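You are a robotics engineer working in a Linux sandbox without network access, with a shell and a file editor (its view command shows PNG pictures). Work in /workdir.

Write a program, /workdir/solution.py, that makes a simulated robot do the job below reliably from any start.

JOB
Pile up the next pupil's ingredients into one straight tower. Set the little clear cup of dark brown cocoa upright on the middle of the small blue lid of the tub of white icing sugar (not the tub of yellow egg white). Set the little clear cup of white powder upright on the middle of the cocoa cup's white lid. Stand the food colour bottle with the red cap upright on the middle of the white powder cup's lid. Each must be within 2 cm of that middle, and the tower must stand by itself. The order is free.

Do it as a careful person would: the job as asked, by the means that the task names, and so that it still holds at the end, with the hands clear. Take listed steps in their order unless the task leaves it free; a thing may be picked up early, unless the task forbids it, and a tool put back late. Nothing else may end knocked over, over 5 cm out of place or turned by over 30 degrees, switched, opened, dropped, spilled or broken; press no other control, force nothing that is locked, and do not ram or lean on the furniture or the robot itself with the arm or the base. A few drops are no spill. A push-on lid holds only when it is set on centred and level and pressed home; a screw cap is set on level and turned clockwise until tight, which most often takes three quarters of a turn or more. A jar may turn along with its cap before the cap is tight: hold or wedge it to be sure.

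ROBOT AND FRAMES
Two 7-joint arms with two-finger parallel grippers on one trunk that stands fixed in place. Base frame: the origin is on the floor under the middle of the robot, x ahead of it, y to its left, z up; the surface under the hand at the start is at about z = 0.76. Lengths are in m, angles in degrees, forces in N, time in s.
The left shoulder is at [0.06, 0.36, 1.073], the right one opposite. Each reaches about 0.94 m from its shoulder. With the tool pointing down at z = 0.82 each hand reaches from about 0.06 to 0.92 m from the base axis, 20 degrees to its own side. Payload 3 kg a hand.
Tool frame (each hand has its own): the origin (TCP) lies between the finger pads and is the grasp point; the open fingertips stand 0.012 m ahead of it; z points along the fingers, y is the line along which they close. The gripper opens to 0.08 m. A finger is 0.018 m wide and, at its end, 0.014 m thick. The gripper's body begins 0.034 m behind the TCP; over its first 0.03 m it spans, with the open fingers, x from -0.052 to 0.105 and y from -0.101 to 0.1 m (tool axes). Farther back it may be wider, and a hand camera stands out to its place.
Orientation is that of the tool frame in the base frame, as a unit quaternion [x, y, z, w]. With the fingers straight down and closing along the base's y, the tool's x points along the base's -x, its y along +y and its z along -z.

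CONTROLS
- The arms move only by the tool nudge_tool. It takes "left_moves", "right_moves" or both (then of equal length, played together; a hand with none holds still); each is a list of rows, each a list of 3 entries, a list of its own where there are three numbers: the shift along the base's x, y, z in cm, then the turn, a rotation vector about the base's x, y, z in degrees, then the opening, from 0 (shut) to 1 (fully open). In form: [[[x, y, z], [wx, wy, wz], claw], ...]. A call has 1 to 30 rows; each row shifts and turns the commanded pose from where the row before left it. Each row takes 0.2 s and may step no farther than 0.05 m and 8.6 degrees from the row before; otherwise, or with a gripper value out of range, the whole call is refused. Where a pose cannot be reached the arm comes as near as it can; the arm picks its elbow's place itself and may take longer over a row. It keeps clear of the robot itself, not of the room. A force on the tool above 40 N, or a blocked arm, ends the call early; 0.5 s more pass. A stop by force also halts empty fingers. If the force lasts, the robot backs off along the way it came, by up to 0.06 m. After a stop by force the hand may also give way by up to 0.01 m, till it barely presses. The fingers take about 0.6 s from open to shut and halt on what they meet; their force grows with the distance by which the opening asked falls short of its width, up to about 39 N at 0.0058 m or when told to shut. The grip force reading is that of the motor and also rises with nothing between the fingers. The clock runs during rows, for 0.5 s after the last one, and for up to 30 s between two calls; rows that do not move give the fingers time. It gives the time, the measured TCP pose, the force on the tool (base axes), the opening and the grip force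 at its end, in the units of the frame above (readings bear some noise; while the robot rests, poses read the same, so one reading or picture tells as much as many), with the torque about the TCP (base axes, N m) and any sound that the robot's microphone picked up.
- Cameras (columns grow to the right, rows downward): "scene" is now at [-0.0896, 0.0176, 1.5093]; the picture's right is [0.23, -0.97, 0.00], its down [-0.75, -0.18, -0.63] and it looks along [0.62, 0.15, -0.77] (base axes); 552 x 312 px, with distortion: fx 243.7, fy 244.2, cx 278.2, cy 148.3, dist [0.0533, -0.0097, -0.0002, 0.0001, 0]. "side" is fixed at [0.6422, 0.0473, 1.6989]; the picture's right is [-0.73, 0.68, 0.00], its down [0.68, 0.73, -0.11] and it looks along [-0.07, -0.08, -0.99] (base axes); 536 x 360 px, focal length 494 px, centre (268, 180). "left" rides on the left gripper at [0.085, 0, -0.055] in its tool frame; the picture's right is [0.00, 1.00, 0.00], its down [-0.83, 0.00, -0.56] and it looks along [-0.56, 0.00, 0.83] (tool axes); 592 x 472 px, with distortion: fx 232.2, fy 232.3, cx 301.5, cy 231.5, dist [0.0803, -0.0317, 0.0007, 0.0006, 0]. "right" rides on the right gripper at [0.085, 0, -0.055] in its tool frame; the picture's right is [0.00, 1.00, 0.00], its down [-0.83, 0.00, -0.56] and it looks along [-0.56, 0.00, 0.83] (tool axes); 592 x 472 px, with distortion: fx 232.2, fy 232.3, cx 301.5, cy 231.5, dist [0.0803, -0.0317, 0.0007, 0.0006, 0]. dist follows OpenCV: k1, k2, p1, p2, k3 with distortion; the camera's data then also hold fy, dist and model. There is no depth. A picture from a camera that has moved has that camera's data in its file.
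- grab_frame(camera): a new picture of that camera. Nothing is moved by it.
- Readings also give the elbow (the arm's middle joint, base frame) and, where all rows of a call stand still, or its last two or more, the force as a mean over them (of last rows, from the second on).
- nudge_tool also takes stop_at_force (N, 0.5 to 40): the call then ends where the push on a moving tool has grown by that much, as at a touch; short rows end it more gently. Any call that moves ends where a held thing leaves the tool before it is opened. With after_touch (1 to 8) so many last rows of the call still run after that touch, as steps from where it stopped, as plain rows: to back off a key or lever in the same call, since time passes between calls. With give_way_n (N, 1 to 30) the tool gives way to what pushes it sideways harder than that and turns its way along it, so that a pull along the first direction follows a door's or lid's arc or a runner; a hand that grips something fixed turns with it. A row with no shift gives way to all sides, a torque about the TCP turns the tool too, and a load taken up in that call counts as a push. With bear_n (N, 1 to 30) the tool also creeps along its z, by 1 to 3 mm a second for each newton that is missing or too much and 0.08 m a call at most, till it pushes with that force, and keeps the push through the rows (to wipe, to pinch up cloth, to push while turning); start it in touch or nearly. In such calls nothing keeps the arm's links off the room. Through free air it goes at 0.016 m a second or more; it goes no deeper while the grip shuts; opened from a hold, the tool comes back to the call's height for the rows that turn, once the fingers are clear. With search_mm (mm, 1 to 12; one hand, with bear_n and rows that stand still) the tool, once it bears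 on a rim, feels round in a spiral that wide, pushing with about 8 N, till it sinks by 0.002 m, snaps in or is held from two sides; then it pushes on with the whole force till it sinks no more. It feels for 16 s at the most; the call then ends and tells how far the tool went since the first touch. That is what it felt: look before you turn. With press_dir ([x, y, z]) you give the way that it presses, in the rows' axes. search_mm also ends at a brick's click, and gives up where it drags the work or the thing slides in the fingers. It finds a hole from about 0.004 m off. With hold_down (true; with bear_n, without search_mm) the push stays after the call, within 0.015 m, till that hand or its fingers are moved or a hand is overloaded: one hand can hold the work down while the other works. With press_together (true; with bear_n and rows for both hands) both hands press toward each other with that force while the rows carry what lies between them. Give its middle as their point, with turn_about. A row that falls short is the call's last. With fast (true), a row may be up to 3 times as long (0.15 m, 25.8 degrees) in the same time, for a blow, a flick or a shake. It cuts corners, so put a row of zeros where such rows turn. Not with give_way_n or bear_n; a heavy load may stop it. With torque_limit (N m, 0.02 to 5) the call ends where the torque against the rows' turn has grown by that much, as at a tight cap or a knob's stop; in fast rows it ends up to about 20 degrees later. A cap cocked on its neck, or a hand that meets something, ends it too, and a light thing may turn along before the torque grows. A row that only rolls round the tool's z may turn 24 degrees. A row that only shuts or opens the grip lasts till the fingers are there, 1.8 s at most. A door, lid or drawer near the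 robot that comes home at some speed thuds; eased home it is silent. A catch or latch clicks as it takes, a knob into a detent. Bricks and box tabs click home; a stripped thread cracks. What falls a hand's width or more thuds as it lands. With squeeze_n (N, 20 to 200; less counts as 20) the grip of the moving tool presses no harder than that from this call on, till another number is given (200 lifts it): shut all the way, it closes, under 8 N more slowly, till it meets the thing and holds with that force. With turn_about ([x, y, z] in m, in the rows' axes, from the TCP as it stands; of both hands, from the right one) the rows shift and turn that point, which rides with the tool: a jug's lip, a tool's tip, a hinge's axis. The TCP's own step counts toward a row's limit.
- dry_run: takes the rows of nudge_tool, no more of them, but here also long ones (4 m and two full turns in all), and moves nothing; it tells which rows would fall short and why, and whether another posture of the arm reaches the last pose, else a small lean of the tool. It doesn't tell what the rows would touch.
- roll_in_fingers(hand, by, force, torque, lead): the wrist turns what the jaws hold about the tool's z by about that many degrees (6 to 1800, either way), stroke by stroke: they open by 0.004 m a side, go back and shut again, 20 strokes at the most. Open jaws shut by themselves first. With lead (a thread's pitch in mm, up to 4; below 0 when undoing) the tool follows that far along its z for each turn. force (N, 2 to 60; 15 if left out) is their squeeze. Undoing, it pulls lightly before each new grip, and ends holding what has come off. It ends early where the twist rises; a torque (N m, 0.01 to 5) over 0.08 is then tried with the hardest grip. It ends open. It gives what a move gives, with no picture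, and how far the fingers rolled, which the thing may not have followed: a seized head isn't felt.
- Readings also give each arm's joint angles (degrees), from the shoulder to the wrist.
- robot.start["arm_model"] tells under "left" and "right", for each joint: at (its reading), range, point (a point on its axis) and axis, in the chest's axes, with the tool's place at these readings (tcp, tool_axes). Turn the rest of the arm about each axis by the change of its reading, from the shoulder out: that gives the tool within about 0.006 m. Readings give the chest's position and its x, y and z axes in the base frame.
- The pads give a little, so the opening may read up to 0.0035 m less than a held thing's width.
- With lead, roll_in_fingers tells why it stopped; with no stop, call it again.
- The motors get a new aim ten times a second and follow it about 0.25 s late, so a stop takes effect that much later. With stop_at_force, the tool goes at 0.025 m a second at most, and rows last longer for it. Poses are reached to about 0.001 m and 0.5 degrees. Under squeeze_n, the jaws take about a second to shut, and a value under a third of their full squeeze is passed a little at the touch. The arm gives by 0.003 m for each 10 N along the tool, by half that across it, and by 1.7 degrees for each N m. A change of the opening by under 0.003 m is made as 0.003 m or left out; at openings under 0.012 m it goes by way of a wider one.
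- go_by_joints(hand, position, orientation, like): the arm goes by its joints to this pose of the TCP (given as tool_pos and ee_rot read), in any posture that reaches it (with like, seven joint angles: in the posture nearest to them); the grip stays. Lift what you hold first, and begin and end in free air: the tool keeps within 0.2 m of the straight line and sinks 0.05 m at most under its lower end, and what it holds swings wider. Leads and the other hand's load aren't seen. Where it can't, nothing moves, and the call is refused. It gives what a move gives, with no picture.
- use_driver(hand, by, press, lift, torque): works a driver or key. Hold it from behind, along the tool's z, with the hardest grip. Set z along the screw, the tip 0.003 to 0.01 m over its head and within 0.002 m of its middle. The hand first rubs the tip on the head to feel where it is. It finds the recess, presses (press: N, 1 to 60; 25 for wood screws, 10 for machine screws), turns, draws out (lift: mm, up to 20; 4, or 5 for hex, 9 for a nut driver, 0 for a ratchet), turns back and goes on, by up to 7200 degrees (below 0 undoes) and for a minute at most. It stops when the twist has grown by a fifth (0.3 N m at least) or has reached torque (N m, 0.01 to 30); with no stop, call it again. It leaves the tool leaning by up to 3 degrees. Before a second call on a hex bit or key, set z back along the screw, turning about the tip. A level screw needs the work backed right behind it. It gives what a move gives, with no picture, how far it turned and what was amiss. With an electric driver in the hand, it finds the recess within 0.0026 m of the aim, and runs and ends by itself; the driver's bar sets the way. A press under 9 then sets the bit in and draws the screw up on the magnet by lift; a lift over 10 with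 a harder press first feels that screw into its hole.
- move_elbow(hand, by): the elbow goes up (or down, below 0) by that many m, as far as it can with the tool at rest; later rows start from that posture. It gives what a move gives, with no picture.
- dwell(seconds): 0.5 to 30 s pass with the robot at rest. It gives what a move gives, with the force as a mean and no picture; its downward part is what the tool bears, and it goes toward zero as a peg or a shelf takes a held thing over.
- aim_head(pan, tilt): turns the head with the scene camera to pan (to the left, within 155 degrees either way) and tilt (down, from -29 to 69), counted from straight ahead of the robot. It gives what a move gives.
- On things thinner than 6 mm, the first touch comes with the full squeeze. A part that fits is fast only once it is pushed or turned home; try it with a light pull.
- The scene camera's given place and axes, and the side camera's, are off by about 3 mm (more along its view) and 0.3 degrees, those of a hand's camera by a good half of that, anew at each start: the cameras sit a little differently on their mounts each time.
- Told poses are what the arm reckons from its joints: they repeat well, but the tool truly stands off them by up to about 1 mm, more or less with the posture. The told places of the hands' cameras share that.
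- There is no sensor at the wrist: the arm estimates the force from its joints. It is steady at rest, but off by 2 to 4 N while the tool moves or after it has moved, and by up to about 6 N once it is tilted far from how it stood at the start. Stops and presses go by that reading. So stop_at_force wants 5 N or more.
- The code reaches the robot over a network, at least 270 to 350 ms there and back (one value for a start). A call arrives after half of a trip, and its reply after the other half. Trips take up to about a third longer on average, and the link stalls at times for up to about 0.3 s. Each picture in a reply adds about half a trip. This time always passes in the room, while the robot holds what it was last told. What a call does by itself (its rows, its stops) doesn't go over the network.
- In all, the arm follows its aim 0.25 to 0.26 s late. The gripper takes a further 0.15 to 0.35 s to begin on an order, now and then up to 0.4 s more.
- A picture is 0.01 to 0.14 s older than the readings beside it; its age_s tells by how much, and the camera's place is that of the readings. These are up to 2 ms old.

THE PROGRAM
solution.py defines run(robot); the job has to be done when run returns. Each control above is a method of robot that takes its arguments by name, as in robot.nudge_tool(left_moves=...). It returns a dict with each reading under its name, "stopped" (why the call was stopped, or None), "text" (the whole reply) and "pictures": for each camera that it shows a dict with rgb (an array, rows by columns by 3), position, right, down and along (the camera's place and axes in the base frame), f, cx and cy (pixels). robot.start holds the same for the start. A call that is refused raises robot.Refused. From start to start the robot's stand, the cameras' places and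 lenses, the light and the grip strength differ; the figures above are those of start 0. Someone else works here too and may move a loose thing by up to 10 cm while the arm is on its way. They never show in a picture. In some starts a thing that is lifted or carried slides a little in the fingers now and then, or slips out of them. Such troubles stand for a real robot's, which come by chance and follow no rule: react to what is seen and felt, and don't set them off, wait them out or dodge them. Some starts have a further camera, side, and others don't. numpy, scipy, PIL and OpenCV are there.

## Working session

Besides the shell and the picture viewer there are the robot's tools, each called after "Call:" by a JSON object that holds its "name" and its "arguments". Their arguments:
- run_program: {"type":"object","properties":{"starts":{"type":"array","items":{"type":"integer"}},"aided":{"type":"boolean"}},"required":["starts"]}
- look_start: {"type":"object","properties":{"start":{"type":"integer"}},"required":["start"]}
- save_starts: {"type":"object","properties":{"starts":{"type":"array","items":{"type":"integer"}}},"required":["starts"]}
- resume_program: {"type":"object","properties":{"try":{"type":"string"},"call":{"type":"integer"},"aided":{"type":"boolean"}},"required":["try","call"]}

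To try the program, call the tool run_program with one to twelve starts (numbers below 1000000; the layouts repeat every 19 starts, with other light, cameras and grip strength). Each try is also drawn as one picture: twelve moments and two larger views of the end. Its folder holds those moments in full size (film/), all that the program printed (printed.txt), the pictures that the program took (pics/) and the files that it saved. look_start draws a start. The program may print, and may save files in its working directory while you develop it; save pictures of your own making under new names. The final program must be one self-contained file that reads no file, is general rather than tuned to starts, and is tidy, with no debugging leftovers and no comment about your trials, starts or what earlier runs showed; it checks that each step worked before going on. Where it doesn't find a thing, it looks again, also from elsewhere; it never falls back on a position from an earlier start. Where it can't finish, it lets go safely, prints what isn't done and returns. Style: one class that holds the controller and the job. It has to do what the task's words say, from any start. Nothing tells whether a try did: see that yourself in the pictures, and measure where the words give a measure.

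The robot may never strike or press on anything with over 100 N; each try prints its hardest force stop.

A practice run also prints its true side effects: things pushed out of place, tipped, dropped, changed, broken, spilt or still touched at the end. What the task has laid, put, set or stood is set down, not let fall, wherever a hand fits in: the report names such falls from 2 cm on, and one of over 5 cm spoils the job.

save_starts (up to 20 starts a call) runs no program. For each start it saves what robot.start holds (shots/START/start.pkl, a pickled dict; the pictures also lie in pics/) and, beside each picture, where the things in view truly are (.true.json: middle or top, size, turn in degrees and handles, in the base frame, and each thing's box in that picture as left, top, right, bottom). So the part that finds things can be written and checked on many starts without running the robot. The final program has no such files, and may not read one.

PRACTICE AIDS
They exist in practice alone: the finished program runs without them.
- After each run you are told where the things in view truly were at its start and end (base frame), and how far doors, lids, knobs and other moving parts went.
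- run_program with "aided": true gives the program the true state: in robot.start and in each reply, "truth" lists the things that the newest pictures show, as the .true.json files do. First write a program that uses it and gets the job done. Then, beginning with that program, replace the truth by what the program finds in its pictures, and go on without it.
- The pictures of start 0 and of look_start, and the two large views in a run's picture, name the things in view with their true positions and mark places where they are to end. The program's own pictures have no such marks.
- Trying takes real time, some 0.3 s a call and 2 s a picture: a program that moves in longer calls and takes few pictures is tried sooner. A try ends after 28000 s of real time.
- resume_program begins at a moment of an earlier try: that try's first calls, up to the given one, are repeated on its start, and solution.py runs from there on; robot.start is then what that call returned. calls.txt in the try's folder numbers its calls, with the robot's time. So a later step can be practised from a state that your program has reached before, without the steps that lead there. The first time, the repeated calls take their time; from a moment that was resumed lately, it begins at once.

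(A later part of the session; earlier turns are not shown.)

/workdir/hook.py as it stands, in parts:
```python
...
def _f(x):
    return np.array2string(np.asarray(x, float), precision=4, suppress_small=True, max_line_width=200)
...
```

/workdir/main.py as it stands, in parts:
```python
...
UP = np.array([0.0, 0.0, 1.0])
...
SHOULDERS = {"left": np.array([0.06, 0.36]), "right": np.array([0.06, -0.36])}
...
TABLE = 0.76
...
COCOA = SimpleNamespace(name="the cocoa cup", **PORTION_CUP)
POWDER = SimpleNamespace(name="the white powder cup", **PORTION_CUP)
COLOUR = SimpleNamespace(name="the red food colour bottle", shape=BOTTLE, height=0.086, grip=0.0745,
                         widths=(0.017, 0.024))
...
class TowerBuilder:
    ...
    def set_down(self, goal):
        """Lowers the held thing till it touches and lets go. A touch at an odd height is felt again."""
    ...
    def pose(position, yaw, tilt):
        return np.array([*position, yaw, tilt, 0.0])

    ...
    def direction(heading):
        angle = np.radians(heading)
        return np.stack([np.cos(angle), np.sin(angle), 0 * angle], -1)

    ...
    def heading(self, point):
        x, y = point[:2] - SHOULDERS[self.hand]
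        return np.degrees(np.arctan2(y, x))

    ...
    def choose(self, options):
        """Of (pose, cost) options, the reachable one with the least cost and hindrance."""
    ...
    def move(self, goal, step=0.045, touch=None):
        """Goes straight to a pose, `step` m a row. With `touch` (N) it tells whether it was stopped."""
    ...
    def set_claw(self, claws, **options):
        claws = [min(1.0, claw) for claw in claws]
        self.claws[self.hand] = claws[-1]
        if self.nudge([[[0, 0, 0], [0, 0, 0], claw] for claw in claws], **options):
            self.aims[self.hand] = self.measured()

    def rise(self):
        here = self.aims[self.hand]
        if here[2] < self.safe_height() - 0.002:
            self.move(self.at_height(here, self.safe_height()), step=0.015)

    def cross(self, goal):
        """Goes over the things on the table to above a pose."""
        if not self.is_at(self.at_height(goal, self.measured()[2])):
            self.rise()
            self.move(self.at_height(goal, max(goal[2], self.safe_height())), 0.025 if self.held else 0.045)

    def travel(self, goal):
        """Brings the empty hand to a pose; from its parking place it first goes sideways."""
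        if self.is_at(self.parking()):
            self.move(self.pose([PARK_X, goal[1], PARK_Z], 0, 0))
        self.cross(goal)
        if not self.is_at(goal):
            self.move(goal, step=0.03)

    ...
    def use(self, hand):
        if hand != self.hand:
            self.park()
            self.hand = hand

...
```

Call:
{"name": "run_program", "arguments": {"starts": [205,206,208,210], "aided": true}}

```text
start 205: the program ran to its end; ended at 316 s after 161 calls; force stops 0; side effects: none; picture: runs/024_start205/film.png
truly, at the start (base frame, m): cocoa portion cup middle [0.75, 0.1, 0.774], turned -90.0 degrees; small blue lid middle [0.57, 0.05, 0.818], turned -90.0 degrees; cream of tartar portion cup middle [0.77, -0.05, 0.774], turned -90.0 degrees; white lid middle [0.75, 0.1, 0.789], turned -90.0 degrees; red food colour bottle middle [0.6, -0.12, 0.801], turned -90.0 degrees; white lid middle [0.77, -0.05, 0.789], turned -90.0 degrees; lid middle [0.6, -0.12, 0.838], turned -90.0 degrees; dial middle [0.67, -0.27, 0.808], turned to 0.0 degrees (shut 0.0, open 355.0); clamshell lid middle [0.684, 0.425, 1.026], turned to 180.0 degrees (shut 0.0, open 180.0); kitchen timer middle [0.67, -0.27, 0.777], turned -100.0 degrees; paper gift bag middle [0.69, 0.431, 0.894]; piping template sheet middle [0.707, 0.434, 0.897], its own corners [[0.672, 0.517, 0.76], [0.739, 0.35, 0.76], [0.731, 0.347, 1.036], [0.663, 0.514, 1.036]], 15% lying open; icing sugar tub middle [0.57, 0.05, 0.788], turned -90.0 degrees; clear clamshell box middle [0.686, 0.426, 0.846], turned 112.0 degrees; lid middle [0.79, -0.305, 0.838], turned -82.0 degrees; green food colour bottle middle [0.79, -0.305, 0.801], turned -82.0 degrees
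truly, at the end (base frame, m): cocoa portion cup middle [0.571, 0.05, 0.833], turned -85.0 degrees; small blue lid middle [0.57, 0.05, 0.818], turned -90.0 degrees; cream of tartar portion cup middle [0.571, 0.051, 0.864], turned -75.0 degrees; white lid middle [0.571, 0.05, 0.847], turned -85.0 degrees; red food colour bottle middle [0.569, 0.051, 0.921], turned 24.0 degrees; white lid middle [0.571, 0.051, 0.878], turned -75.0 degrees; clamshell lid middle [0.684, 0.425, 1.026], turned to 180.0 degrees (shut 0.0, open 180.0); paper gift bag middle [0.69, 0.431, 0.894]; piping template sheet middle [0.707, 0.434, 0.897], its own corners [[0.672, 0.517, 0.76], [0.739, 0.35, 0.76], [0.731, 0.347, 1.036], [0.663, 0.514, 1.036]], 15% lying open; clear clamshell box middle [0.686, 0.426, 0.846], turned 112.0 degrees; sponge middle [0.62, -0.49, 0.776]; lid middle [0.569, 0.051, 0.958], turned 24.0 degrees; dial middle [0.67, -0.27, 0.808], turned to 0.0 degrees (shut 0.0, open 355.0); kitchen timer middle [0.67, -0.27, 0.777], turned -100.0 degrees; kitchen scale tare button middle [0.684, -0.485, 0.779], slid to -0.0 (shut 0.0, open 0.002)
truly, parts that move: dial turns from 0 (shut) to 355 (open) degrees: 0 at the start, 0 to 0 on the way, 0 at the end; clamshell lid turns from 0 (shut) to 180 (open) degrees: 180 at the start, 180 to 180 on the way, 180 at the end; clamshell lid turns from 0 (shut) to 180 (open) degrees: 180 at the start, 180 to 180 on the way, 180 at the end; clamshell lid turns from 0 (shut) to 180 (open) degrees: 180 at the start, 180 to 180 on the way, 180 at the end; kitchen scale tare button slides from 0 (shut) to 2 (open) mm: -0 at the start, -0 to -0 on the way, -0 at the end; white mixer whisk turns from 0 (shut) to 360 (open) degrees: 0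 at the start, 0 to 0 on the way, 0 at the end; white mixer planetary hub turns from 0 (shut) to 360 (open) degrees: -0 at the start, -0 to -0 on the way, -0 at the end
toppled toward 173
Picking up the red food colour bottle: it lies on its side.
Picking up the red food colour bottle: it lies on its side.
The tower stands.

start 206: the program ran to its end; ended at 317 s after 161 calls; force stops 0; side effects: none; picture: runs/024_start206/film.png
truly, at the start (base frame, m): cocoa portion cup middle [0.75, 0.1, 0.774], turned -90.0 degrees; small blue lid middle [0.57, 0.05, 0.818], turned -90.0 degrees; cream of tartar portion cup middle [0.77, -0.05, 0.774], turned -90.0 degrees; white lid middle [0.75, 0.1, 0.789], turned -90.0 degrees; red food colour bottle middle [0.6, -0.12, 0.801], turned -90.0 degrees; white lid middle [0.77, -0.05, 0.789], turned -90.0 degrees; lid middle [0.6, -0.12, 0.838], turned -90.0 degrees; clamshell lid middle [0.684, 0.425, 1.026], turned to 180.0 degrees (shut 0.0, open 180.0); paper gift bag middle [0.69, 0.431, 0.894]; piping template sheet middle [0.707, 0.434, 0.897], its own corners [[0.672, 0.517, 0.76], [0.739, 0.35, 0.76], [0.731, 0.347, 1.036], [0.663, 0.514, 1.036]], 15% lying open; dial middle [0.67, -0.27, 0.808], turned to 0.0 degrees (shut 0.0, open 355.0); kitchen timer middle [0.67, -0.27, 0.777], turned -100.0 degrees; icing sugar tub middle [0.57, 0.05, 0.788], turned -90.0 degrees; paper gift bag middle [0.901, 0.391, 0.937]; lid middle [0.79, -0.305, 0.838], turned -82.0 degrees; green food colour bottle middle [0.79, -0.305, 0.801], turned -82.0 degrees
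truly, at the end (base frame, m): cocoa portion cup middle [0.571, 0.051, 0.833], turned -55.0 degrees; small blue lid middle [0.57, 0.05, 0.818], turned -90.0 degrees; cream of tartar portion cup middle [0.57, 0.049, 0.864], turned -90.0 degrees; white lid middle [0.571, 0.051, 0.847], turned -55.0 degrees; red food colour bottle middle [0.57, 0.05, 0.921], turned -124.0 degrees; white lid middle [0.57, 0.049, 0.878], turned -90.0 degrees; clamshell lid middle [0.684, 0.425, 1.026], turned to 180.0 degrees (shut 0.0, open 180.0); paper gift bag middle [0.69, 0.431, 0.894]; piping template sheet middle [0.707, 0.434, 0.897], its own corners [[0.672, 0.517, 0.76], [0.739, 0.35, 0.76], [0.731, 0.347, 1.036], [0.663, 0.514, 1.036]], 15% lying open; sponge middle [0.62, -0.49, 0.776]; lid middle [0.569, 0.05, 0.958], turned -124.0 degrees; dial middle [0.67, -0.27, 0.808], turned to 0.0 degrees (shut 0.0, open 355.0); kitchen timer middle [0.67, -0.27, 0.777], turned -100.0 degrees; kitchen scale tare button middle [0.684, -0.485, 0.779], slid to -0.0 (shut 0.0, open 0.002)
truly, parts that move: clamshell lid turns from 0 (shut) to 180 (open) degrees: 180 at the start, 180 to 180 on the way, 180 at the end; dial turns from 0 (shut) to 355 (open) degrees: 0 at the start, 0 to 0 on the way, 0 at the end; kitchen scale tare button slides from 0 (shut) to 2 (open) mm: -0 at the start, -0 to -0 on the way, -0 at the end; white mixer whisk turns from 0 (shut) to 360 (open) degrees: 0 at the start, 0 to 0 on the way, 0 at the end; white mixer planetary hub turns from 0 (shut) to 360 (open) degrees: -0 at the start, -0 to -0 on the way, -0 at the end
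toppled toward 25
Picking up the red food colour bottle: it lies on its side.
Picking up the red food colour bottle: it lies on its side.
The tower stands.

start 208: the program ran to its end; ended at 308 s after 161 calls; force stops 0; side effects: none; picture: runs/024_start208/film.png
truly, at the start (base frame, m): cocoa portion cup middle [0.75, 0.1, 0.774], turned -90.0 degrees; small blue lid middle [0.57, 0.05, 0.818], turned -90.0 degrees; cream of tartar portion cup middle [0.77, -0.05, 0.774], turned -90.0 degrees; white lid middle [0.75, 0.1, 0.789], turned -90.0 degrees; red food colour bottle middle [0.6, -0.12, 0.801], turned -90.0 degrees; white lid middle [0.77, -0.05, 0.789], turned -90.0 degrees; lid middle [0.6, -0.12, 0.838], turned -90.0 degrees; clamshell lid middle [0.684, 0.425, 1.026], turned to 180.0 degrees (shut 0.0, open 180.0); paper gift bag middle [0.69, 0.431, 0.894]; piping template sheet middle [0.707, 0.434, 0.897], its own corners [[0.672, 0.517, 0.76], [0.739, 0.35, 0.76], [0.731, 0.347, 1.036], [0.663, 0.514, 1.036]], 15% lying open; dial middle [0.67, -0.27, 0.808], turned to 0.0 degrees (shut 0.0, open 355.0); kitchen timer middle [0.67, -0.27, 0.777], turned -100.0 degrees; icing sugar tub middle [0.57, 0.05, 0.788], turned -90.0 degrees; lid middle [0.79, -0.305, 0.838], turned -82.0 degrees; paper gift bag middle [0.901, 0.391, 0.937]; green food colour bottle middle [0.79, -0.305, 0.801], turned -82.0 degrees
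truly, at the end (base frame, m): cocoa portion cup middle [0.571, 0.047, 0.833], turned -115.0 degrees; small blue lid middle [0.57, 0.05, 0.818], turned -90.0 degrees; cream of tartar portion cup middle [0.571, 0.052, 0.864], turned -61.0 degrees; white lid middle [0.571, 0.047, 0.847], turned -115.0 degrees; red food colour bottle middle [0.569, 0.051, 0.921], turned 55.0 degrees; white lid middle [0.571, 0.052, 0.878], turned -61.0 degrees; clamshell lid middle [0.684, 0.425, 1.026], turned to 180.0 degrees (shut 0.0, open 180.0); paper gift bag middle [0.69, 0.431, 0.894]; piping template sheet middle [0.707, 0.434, 0.897], its own corners [[0.672, 0.517, 0.76], [0.739, 0.35, 0.76], [0.731, 0.347, 1.036], [0.663, 0.514, 1.036]], 15% lying open; sponge middle [0.62, -0.49, 0.776]; lid middle [0.569, 0.051, 0.958], turned 55.0 degrees; dial middle [0.67, -0.27, 0.808], turned to 0.0 degrees (shut 0.0, open 355.0); kitchen timer middle [0.67, -0.27, 0.777], turned -100.0 degrees; kitchen scale tare button middle [0.684, -0.485, 0.779], slid to -0.0 (shut 0.0, open 0.002)
truly, parts that move: clamshell lid turns from 0 (shut) to 180 (open) degrees: 180 at the start, 180 to 180 on the way, 180 at the end; dial turns from 0 (shut) to 355 (open) degrees: 0 at the start, 0 to 0 on the way, 0 at the end; kitchen scale tare button slides from 0 (shut) to 2 (open) mm: -0 at the start, -0 to -0 on the way, -0 at the end; white mixer whisk turns from 0 (shut) to 360 (open) degrees: 0 at the start, 0 to 0 on the way, 0 at the end; white mixer planetary hub turns from 0 (shut) to 360 (open) degrees: -0 at the start, -0 to -0 on the way, -0 at the end
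toppled toward 97
Picking up the red food colour bottle: it lies on its side.
Picking up the red food colour bottle: it lies on its side.
The tower stands.

start 210: the program ran to its end; ended at 424 s after 214 calls; force stops 0; side effects: none; picture: runs/024_start210/film.png
truly, at the start (base frame, m): cocoa portion cup middle [0.7, 0.1, 0.774], turned -90.0 degrees; small blue lid middle [0.52, 0.05, 0.818], turned -90.0 degrees; cream of tartar portion cup middle [0.72, -0.05, 0.774], turned -90.0 degrees; white lid middle [0.7, 0.1, 0.789], turned -90.0 degrees; red food colour bottle middle [0.55, -0.12, 0.801], turned -90.0 degrees; white lid middle [0.72, -0.05, 0.789], turned -90.0 degrees; clamshell lid middle [0.634, 0.425, 1.026], turned to 180.0 degrees (shut 0.0, open 180.0); lid middle [0.55, -0.12, 0.838], turned -90.0 degrees; paper gift bag middle [0.64, 0.431, 0.894]; piping template sheet middle [0.657, 0.434, 0.897], its own corners [[0.622, 0.517, 0.76], [0.689, 0.35, 0.76], [0.681, 0.347, 1.036], [0.613, 0.514, 1.036]], 15% lying open; dial middle [0.62, -0.27, 0.808], turned to 0.0 degrees (shut 0.0, open 355.0); kitchen timer middle [0.62, -0.27, 0.777], turned -100.0 degrees; lid middle [0.74, -0.305, 0.838], turned -82.0 degrees; lid middle [0.8, -0.25, 0.838], turned -74.0 degrees; green food colour bottle middle [0.74, -0.305, 0.801], turned -82.0 degrees; lid middle [0.8, -0.305, 0.838], turned -66.0 degrees
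truly, at the end (base frame, m): cocoa portion cup middle [0.521, 0.051, 0.833], turned -101.0 degrees; small blue lid middle [0.52, 0.05, 0.818], turned -90.0 degrees; cream of tartar portion cup middle [0.521, 0.051, 0.864], turned -148.0 degrees; white lid middle [0.521, 0.051, 0.847], turned -101.0 degrees; red food colour bottle middle [0.521, 0.049, 0.921], turned -154.0 degrees; white lid middle [0.521, 0.051, 0.878], turned -148.0 degrees; clamshell lid middle [0.634, 0.425, 1.026], turned to 180.0 degrees (shut 0.0, open 180.0); paper gift bag middle [0.64, 0.431, 0.894]; piping template sheet middle [0.657, 0.434, 0.897], its own corners [[0.622, 0.517, 0.76], [0.689, 0.35, 0.76], [0.681, 0.347, 1.036], [0.613, 0.514, 1.036]], 15% lying open; sponge middle [0.57, -0.49, 0.776]; dial middle [0.62, -0.27, 0.808], turned to 0.0 degrees (shut 0.0, open 355.0); lid middle [0.521, 0.049, 0.958], turned -154.0 degrees; kitchen scale tare button middle [0.634, -0.485, 0.779], slid to -0.0 (shut 0.0, open 0.002); kitchen timer middle [0.62, -0.27, 0.777], turned -100.0 degrees; lid middle [0.74, -0.305, 0.838], turned -82.0 degrees
truly, parts that move: clamshell lid turns from 0 (shut) to 180 (open) degrees: 180 at the start, 180 to 180 on the way, 180 at the end; dial turns from 0 (shut) to 355 (open) degrees: 0 at the start, 0 to 0 on the way, 0 at the end; kitchen scale tare button slides from 0 (shut) to 2 (open) mm: -0 at the start, -0 to -0 on the way, -0 at the end; white mixer whisk turns from 0 (shut) to 360 (open) degrees: 0 at the start, 0 to 0 on the way, 0 at the end; white mixer planetary hub turns from 0 (shut) to 360 (open) degrees: -0 at the start, -0 to -0 on the way, -0 at the end
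toppled toward 29
Picking up the red food colour bottle: it lies on its side.
Setback: stopped in row 3 (right hand): the held thing left the tool; the commanded pose is now the measured one
Picking up the red food colour bottle: it lies on its side.
Picking up the red food colour bottle: it lies on its side.
Picking up the red food colour bottle: it lies on its side.
The tower stands.
```

```bash
cd /workdir; cp main.py main_v4.py; cat exp6.py; echo -----; cat exp8.py; echo ----; ls; awk 'length>110{print FILENAME": "FNR": "length}' main.py
```

```text
def _truth(b):
    r = b.robot.grab_frame(camera="scene")
    for t in r.get("truth", []):
        if t["name"] == "red food colour bottle":
            return f"{t['centre']} tilt {t['tilt']} yaw {t['yaw']}"

def _prologue(b):
    b.clear_hands()
    import os
    seed = int(abs(b.readings["chest position"][0] * 1e6) + abs(b.robot.start["right_tool_pos"][0] * 1e4)) % 1000
    rng = np.random.default_rng(seed)
    for k in range(5):
        try:
            b.put_back()
            b.views = []
            b.use("right")
            b.travel(np.array(OUTLOOKS[0][0], float))
            ov = b.look()
            b.tub = b.locate(ov, TUB, WORK_MIDDLE, WORK_HALF, "tub")
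            foot = b.find_bottle(ov)
            print("standing at", _f(foot), _truth(b))
            if k == 4:
                break
            b.use("right")
            b.travel(b.vantage(foot, 0.06, foot[2] + 0.22, 10))
            foot = b.locate(b.look(), BOTTLE, foot, 0.024, "bottle")
            grasp = b.choose([(b.pose(foot + CAP_MIDDLE * UP, b.heading(foot) + t, 55), abs(t) / 10) for t in (0, -20, 20)])
            b.travel(b.at_height(grasp, grasp[2] + 0.05))
            b.grip(COLOUR, grasp)
            b.lift()
            for _ in range(10):
                h = rng.uniform(-180, 180)
                mid = b.tub + np.array([0.0, -0.18, 0.018]) + [*rng.uniform(-0.03, 0.02, 2), 0]
                cap = mid + 0.035 * b.direction(h)
                try:
                    goal = b.choose([(b.pose(cap, h, -35), 0)])
                    break
                except RuntimeError:
                    print("cannot lay at", _f(cap), round(h))
            b.cross(goal)
            b.set_down(goal)
            print("laid at", _f(cap), round(h), _truth(b))
        except (RuntimeError, b.robot.Refused) as e:
            print("trouble", e)
    b.build = lambda: None
-----


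def run(robot):
    b = TowerBuilder(robot)
    rng = np.random.default_rng()
    def truth(name="cream of tartar portion cup"):
        T = b.readings["truth"]
        T = T.get("things", T) if isinstance(T, dict) else T
        t = [x for x in T if x["name"] == name][0]
        return np.array(t["centre"]), t["tilt"]
    out = open("trials.txt", "w")
    def go(*a, **k):
        try: return b.move(*a, **k)
        except RuntimeError: pass
    b.clear_hands(); b.use("right")
    b.travel(np.array(OUTLOOKS[0][0], float)); b.look()
    c0, _ = truth(); home = c0 + [-0.04, -0.01, 0]
    yaw = b.heading(c0)
    ydir = np.array([-np.sin(np.radians(yaw)), np.cos(np.radians(yaw)), 0])
    b.travel(b.pose([*c0[:2], .83], yaw, 15)); b.look()
    conds = [(t, g) for t, gs in CONDS for g in gs]
    for k in range(len(conds)):
        tilt, grip = conds[k]
        c0, t0 = truth()
        if t0 > 20: break
        g = b.pose([*(c0[:2] + rng.uniform(-.002, .002, 2)), TABLE + grip], yaw, tilt)
        go(b.at_height(g, TABLE + .05))
        go(g, step=0.006)
        b.set_claw([0.0], squeeze_n=SQUEEZE)
        z0, w0 = b.measured()[2] - TABLE, b.opening()
        g[:2] = home[:2]
        go(b.at_height(g, g[2] + 0.02), step=0.005)
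        c1, t1 = truth(); rel = b.measured()[2] - c1[2] + 0.014
        go(b.at_height(g, g[2] + 0.006), step=0.005)
        go(b.at_height(g, g[2] - 0.01), step=0.001, touch=5)
        c2, t2 = truth(); z2 = b.measured()[2] - TABLE
        claw = b.opening() / FULL_OPENING
        b.set_claw([claw + ease for ease in (0.02, 0.02, 0.06, 0.12, 0.2)])
        c3, t3 = truth()
        go(b.at_height(b.aims["right"], b.measured()[2] + 0.003))
        b.set_claw([1.0])
        c4, t4 = truth()
        print(f"tilt {tilt} grip {grip} z0 {z0:.4f} w {w0:.4f} rel {rel:.4f} t1 {t1} z2 {z2:.4f} t2 {t2} dy {1e3*(c3-c2)@ydir:.1f} t3 {t3} dy {1e3*(c4-c2)@ydir:.1f} t4 {t4}", file=out, flush=True)
----
aided1.py
data.py
exp1.py
exp2.py
exp3.py
exp3b.py
exp4.py
exp5.py
exp6.py
exp7.py
exp8.py
exp9.py
hook.py
lib0.py
logmont.py
main.py
main_v1.py
main_v2.py
main_v3.py
main_v4.py
mont.py
off.py
pics
rp.py
runmont.py
runs
shots
solution.py
st1.py
start0
summ.py
t1.py
tr.sh
v
vis.py
z1.py
z10.py
z11.py
z12.py
z13.py
z2.py
z3.py
z4.py
z5.py
z6.py
z7.py
z8.py
z9.py
zoom.py
main.py: 266: 112
main.py: 324: 114
main.py: 481: 111
main.py: 511: 111
main.py: 592: 115
main.py: 595: 117
main.py: 641: 118
```

```bash
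cd /workdir; python - <<'E'
import json,glob
seen={}
for f in glob.glob('shots/0/pics/*.true.json'):
    t=json.load(open(f)); t=t if isinstance(t,list) else t.get('things',t)
    for x in t:
        c=x.get('centre') or x.get('top')
        seen[(x['name'],tuple(c))]=(x.get('size'),x.get('yaw'))
for k,v in sorted(seen.items(), key=lambda kv: kv[0][1]): print(k,v)
E
```

```text
('small blue lid', (0.57, 0.0, 0.818)) ([0.109, 0.109, 0.008], -90.0)
('red food colour bottle', (0.6, -0.17, 0.801)) ([0.032, 0.032, 0.083], -90.0)
('lid', (0.6, -0.17, 0.838)) ([0.02, 0.02, 0.016], -90.0)
('kitchen timer', (0.67, -0.32, 0.777)) ([0.062, 0.062, 0.034], -100.0)
('dial', (0.67, -0.32, 0.808)) (None, None)
('clamshell lid', (0.684, 0.375, 1.026)) (None, None)
('paper gift bag', (0.69, 0.381, 0.894)) (None, None)
('piping template sheet', (0.707, 0.384, 0.897)) (None, None)
('cocoa portion cup', (0.75, 0.05, 0.774)) ([0.052, 0.05, 0.028], -90.0)
('white lid', (0.75, 0.05, 0.789)) ([0.06, 0.06, 0.005], -90.0)
('cream of tartar portion cup', (0.77, -0.1, 0.774)) ([0.052, 0.05, 0.028], -90.0)
('white lid', (0.77, -0.1, 0.789)) ([0.06, 0.06, 0.005], -90.0)
('green food colour bottle', (0.79, -0.355, 0.801)) ([0.032, 0.032, 0.083], -82.0)
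('lid', (0.79, -0.355, 0.838)) ([0.02, 0.02, 0.016], -82.0)
('lid', (0.85, -0.355, 0.838)) ([0.02, 0.02, 0.016], -66.0)
('paper gift bag', (0.901, 0.341, 0.937)) (None, None)
```

View /workdir/runs/024_start210/film.png

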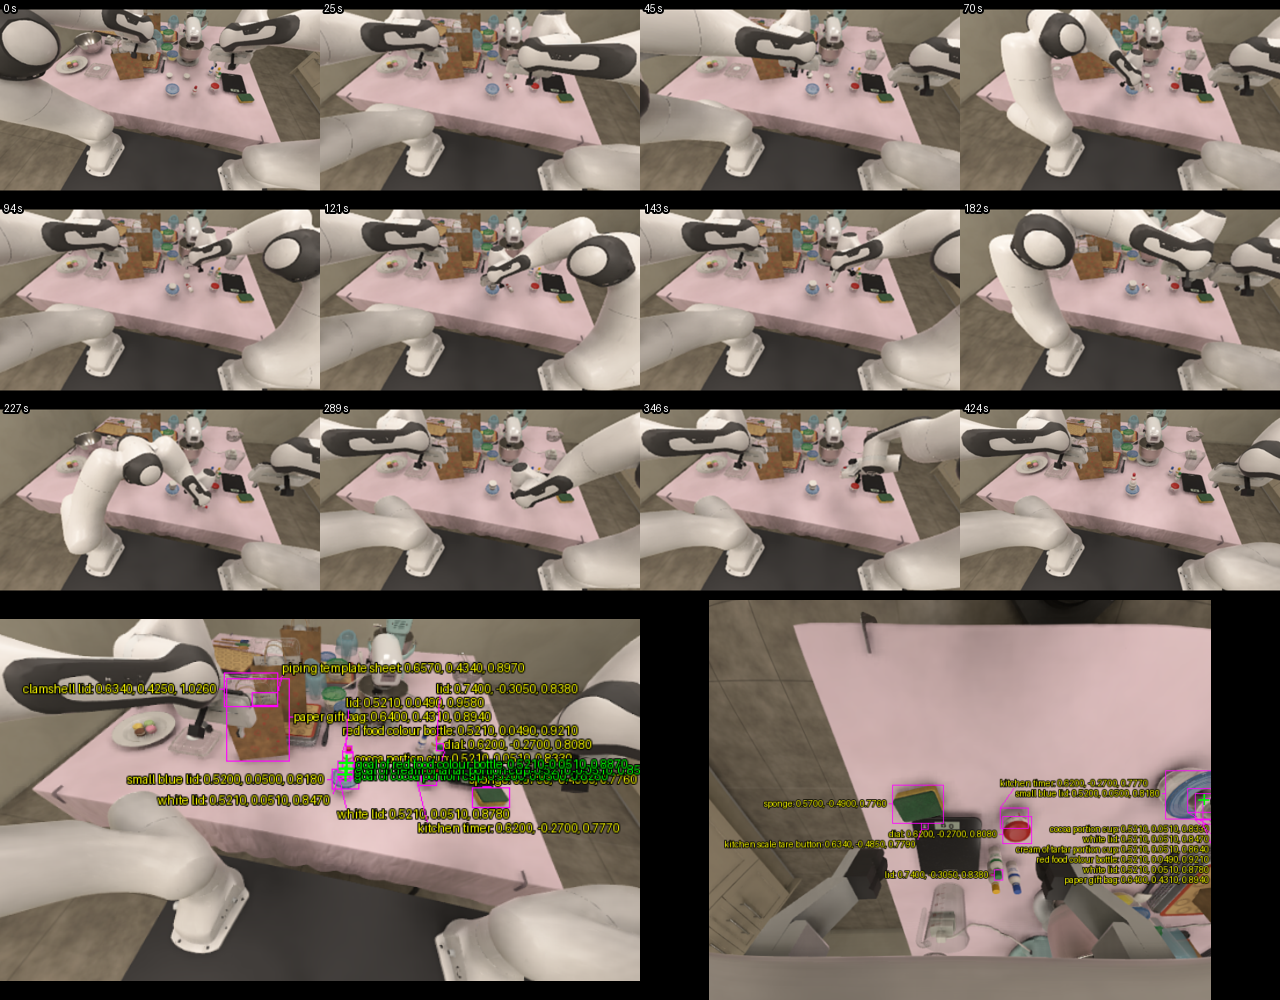

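```bash
cd /workdir; cat > exp10.py <<'E'

def _prologue(b):
    rng = np.random.default_rng(int(abs(b.robot.start["right_tool_pos"][0] * 1e4)))
    state = {"moved": set(), "pos": None}
    old_pick = b.pick

    def free(p, r, me):
        return all(np.linalg.norm(p[:2] - q[:2]) > r + s + 0.02 for n, (q, s) in state["pos"].items() if n != me)

    def target(me):
        p, r = state["pos"][me]
        for _ in range(200):
            h = rng.uniform(0, 360); d = rng.uniform(0.06, 0.1)
            q = p + d * b.direction(h)
            if me == "tub" and not (np.cos(np.radians(h)) < 0.9): continue
            if free(q, r, me) and free((p + q) / 2, r, me) and min(np.linalg.norm(q[:2] - s) for s in SHOULDERS.values()) < 0.83 and q[1] < state["y0"] + 0.13:
                if me != "tub" or free(p - 0.1 * b.direction(h), 0.05, me):
                    return q, h, d

    def pick(thing, foot):
        if state["pos"] is None:
            t = b.tub.copy(); state["y0"] = t[1]
            o = lambda x, y: t + [x - 0.57, y, 0]
            state["pos"] = {"tub": (t, 0.055), COCOA.name: (o(0.75, 0.05), 0.03), POWDER.name: (o(0.77, -0.1), 0.03),
                            COLOUR.name: (o(0.6, -0.17), 0.016), "timer": (o(0.67, -0.32), 0.035), "green": (o(0.79, -0.355), 0.016),
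                            "blue": (o(0.85, -0.3), 0.016), "mixer": (o(0.98, -0.04), 0.11)}
        if thing.name not in state["moved"]:
            state["moved"].add(thing.name)
            hand, here = b.hand, b.aims[b.hand].copy()
            views = list(b.views)
            q, h, d = target(thing.name)
            old_pick(thing, foot)
            g = b.held.origin
            goal = b.choose([(b.pose([*q[:2], g[2]], b.heading(q) + turn, g[4]), abs(turn) / 15) for turn in range(-90, 91, 15)])
            b.cross(goal); b.set_down(goal)
            state["pos"][thing.name] = (q, state["pos"][thing.name][1])
            print("moved", thing.name, "to", _f(q[:2]))
            if thing is COCOA:
                q, h, d = target("tub")
                b.use("right")
                p = b.pose(b.tub + 0.025 * UP - 0.085 * b.direction(h), (h + 90) % 180 - 90, 0)
                p[2] = TABLE + 0.036
                b.set_claw([0.3]); b.travel(p)
                p[:3] += (d + 0.085 - 0.06) * b.direction(h)
                b.move(p, step=0.006); p[:3] -= 0.015 * b.direction(h); b.move(p); b.rise(); b.set_claw([1.0])
                state["pos"]["tub"] = (q, 0.055)
                print("pushed the tub to about", _f(q[:2]))
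            b.views = views
            b.use(hand); b.travel(here)
        if thing.name in state["pos"] and thing.name in state["moved"]:
            pass
        old_pick(thing, foot)
        state["pos"].pop(thing.name, None) if thing is not COLOUR else None
    b.pick = pick
E
cat main.py hook.py exp10.py > solution.py; python -c "import solution"
```

```text
(no output)
```

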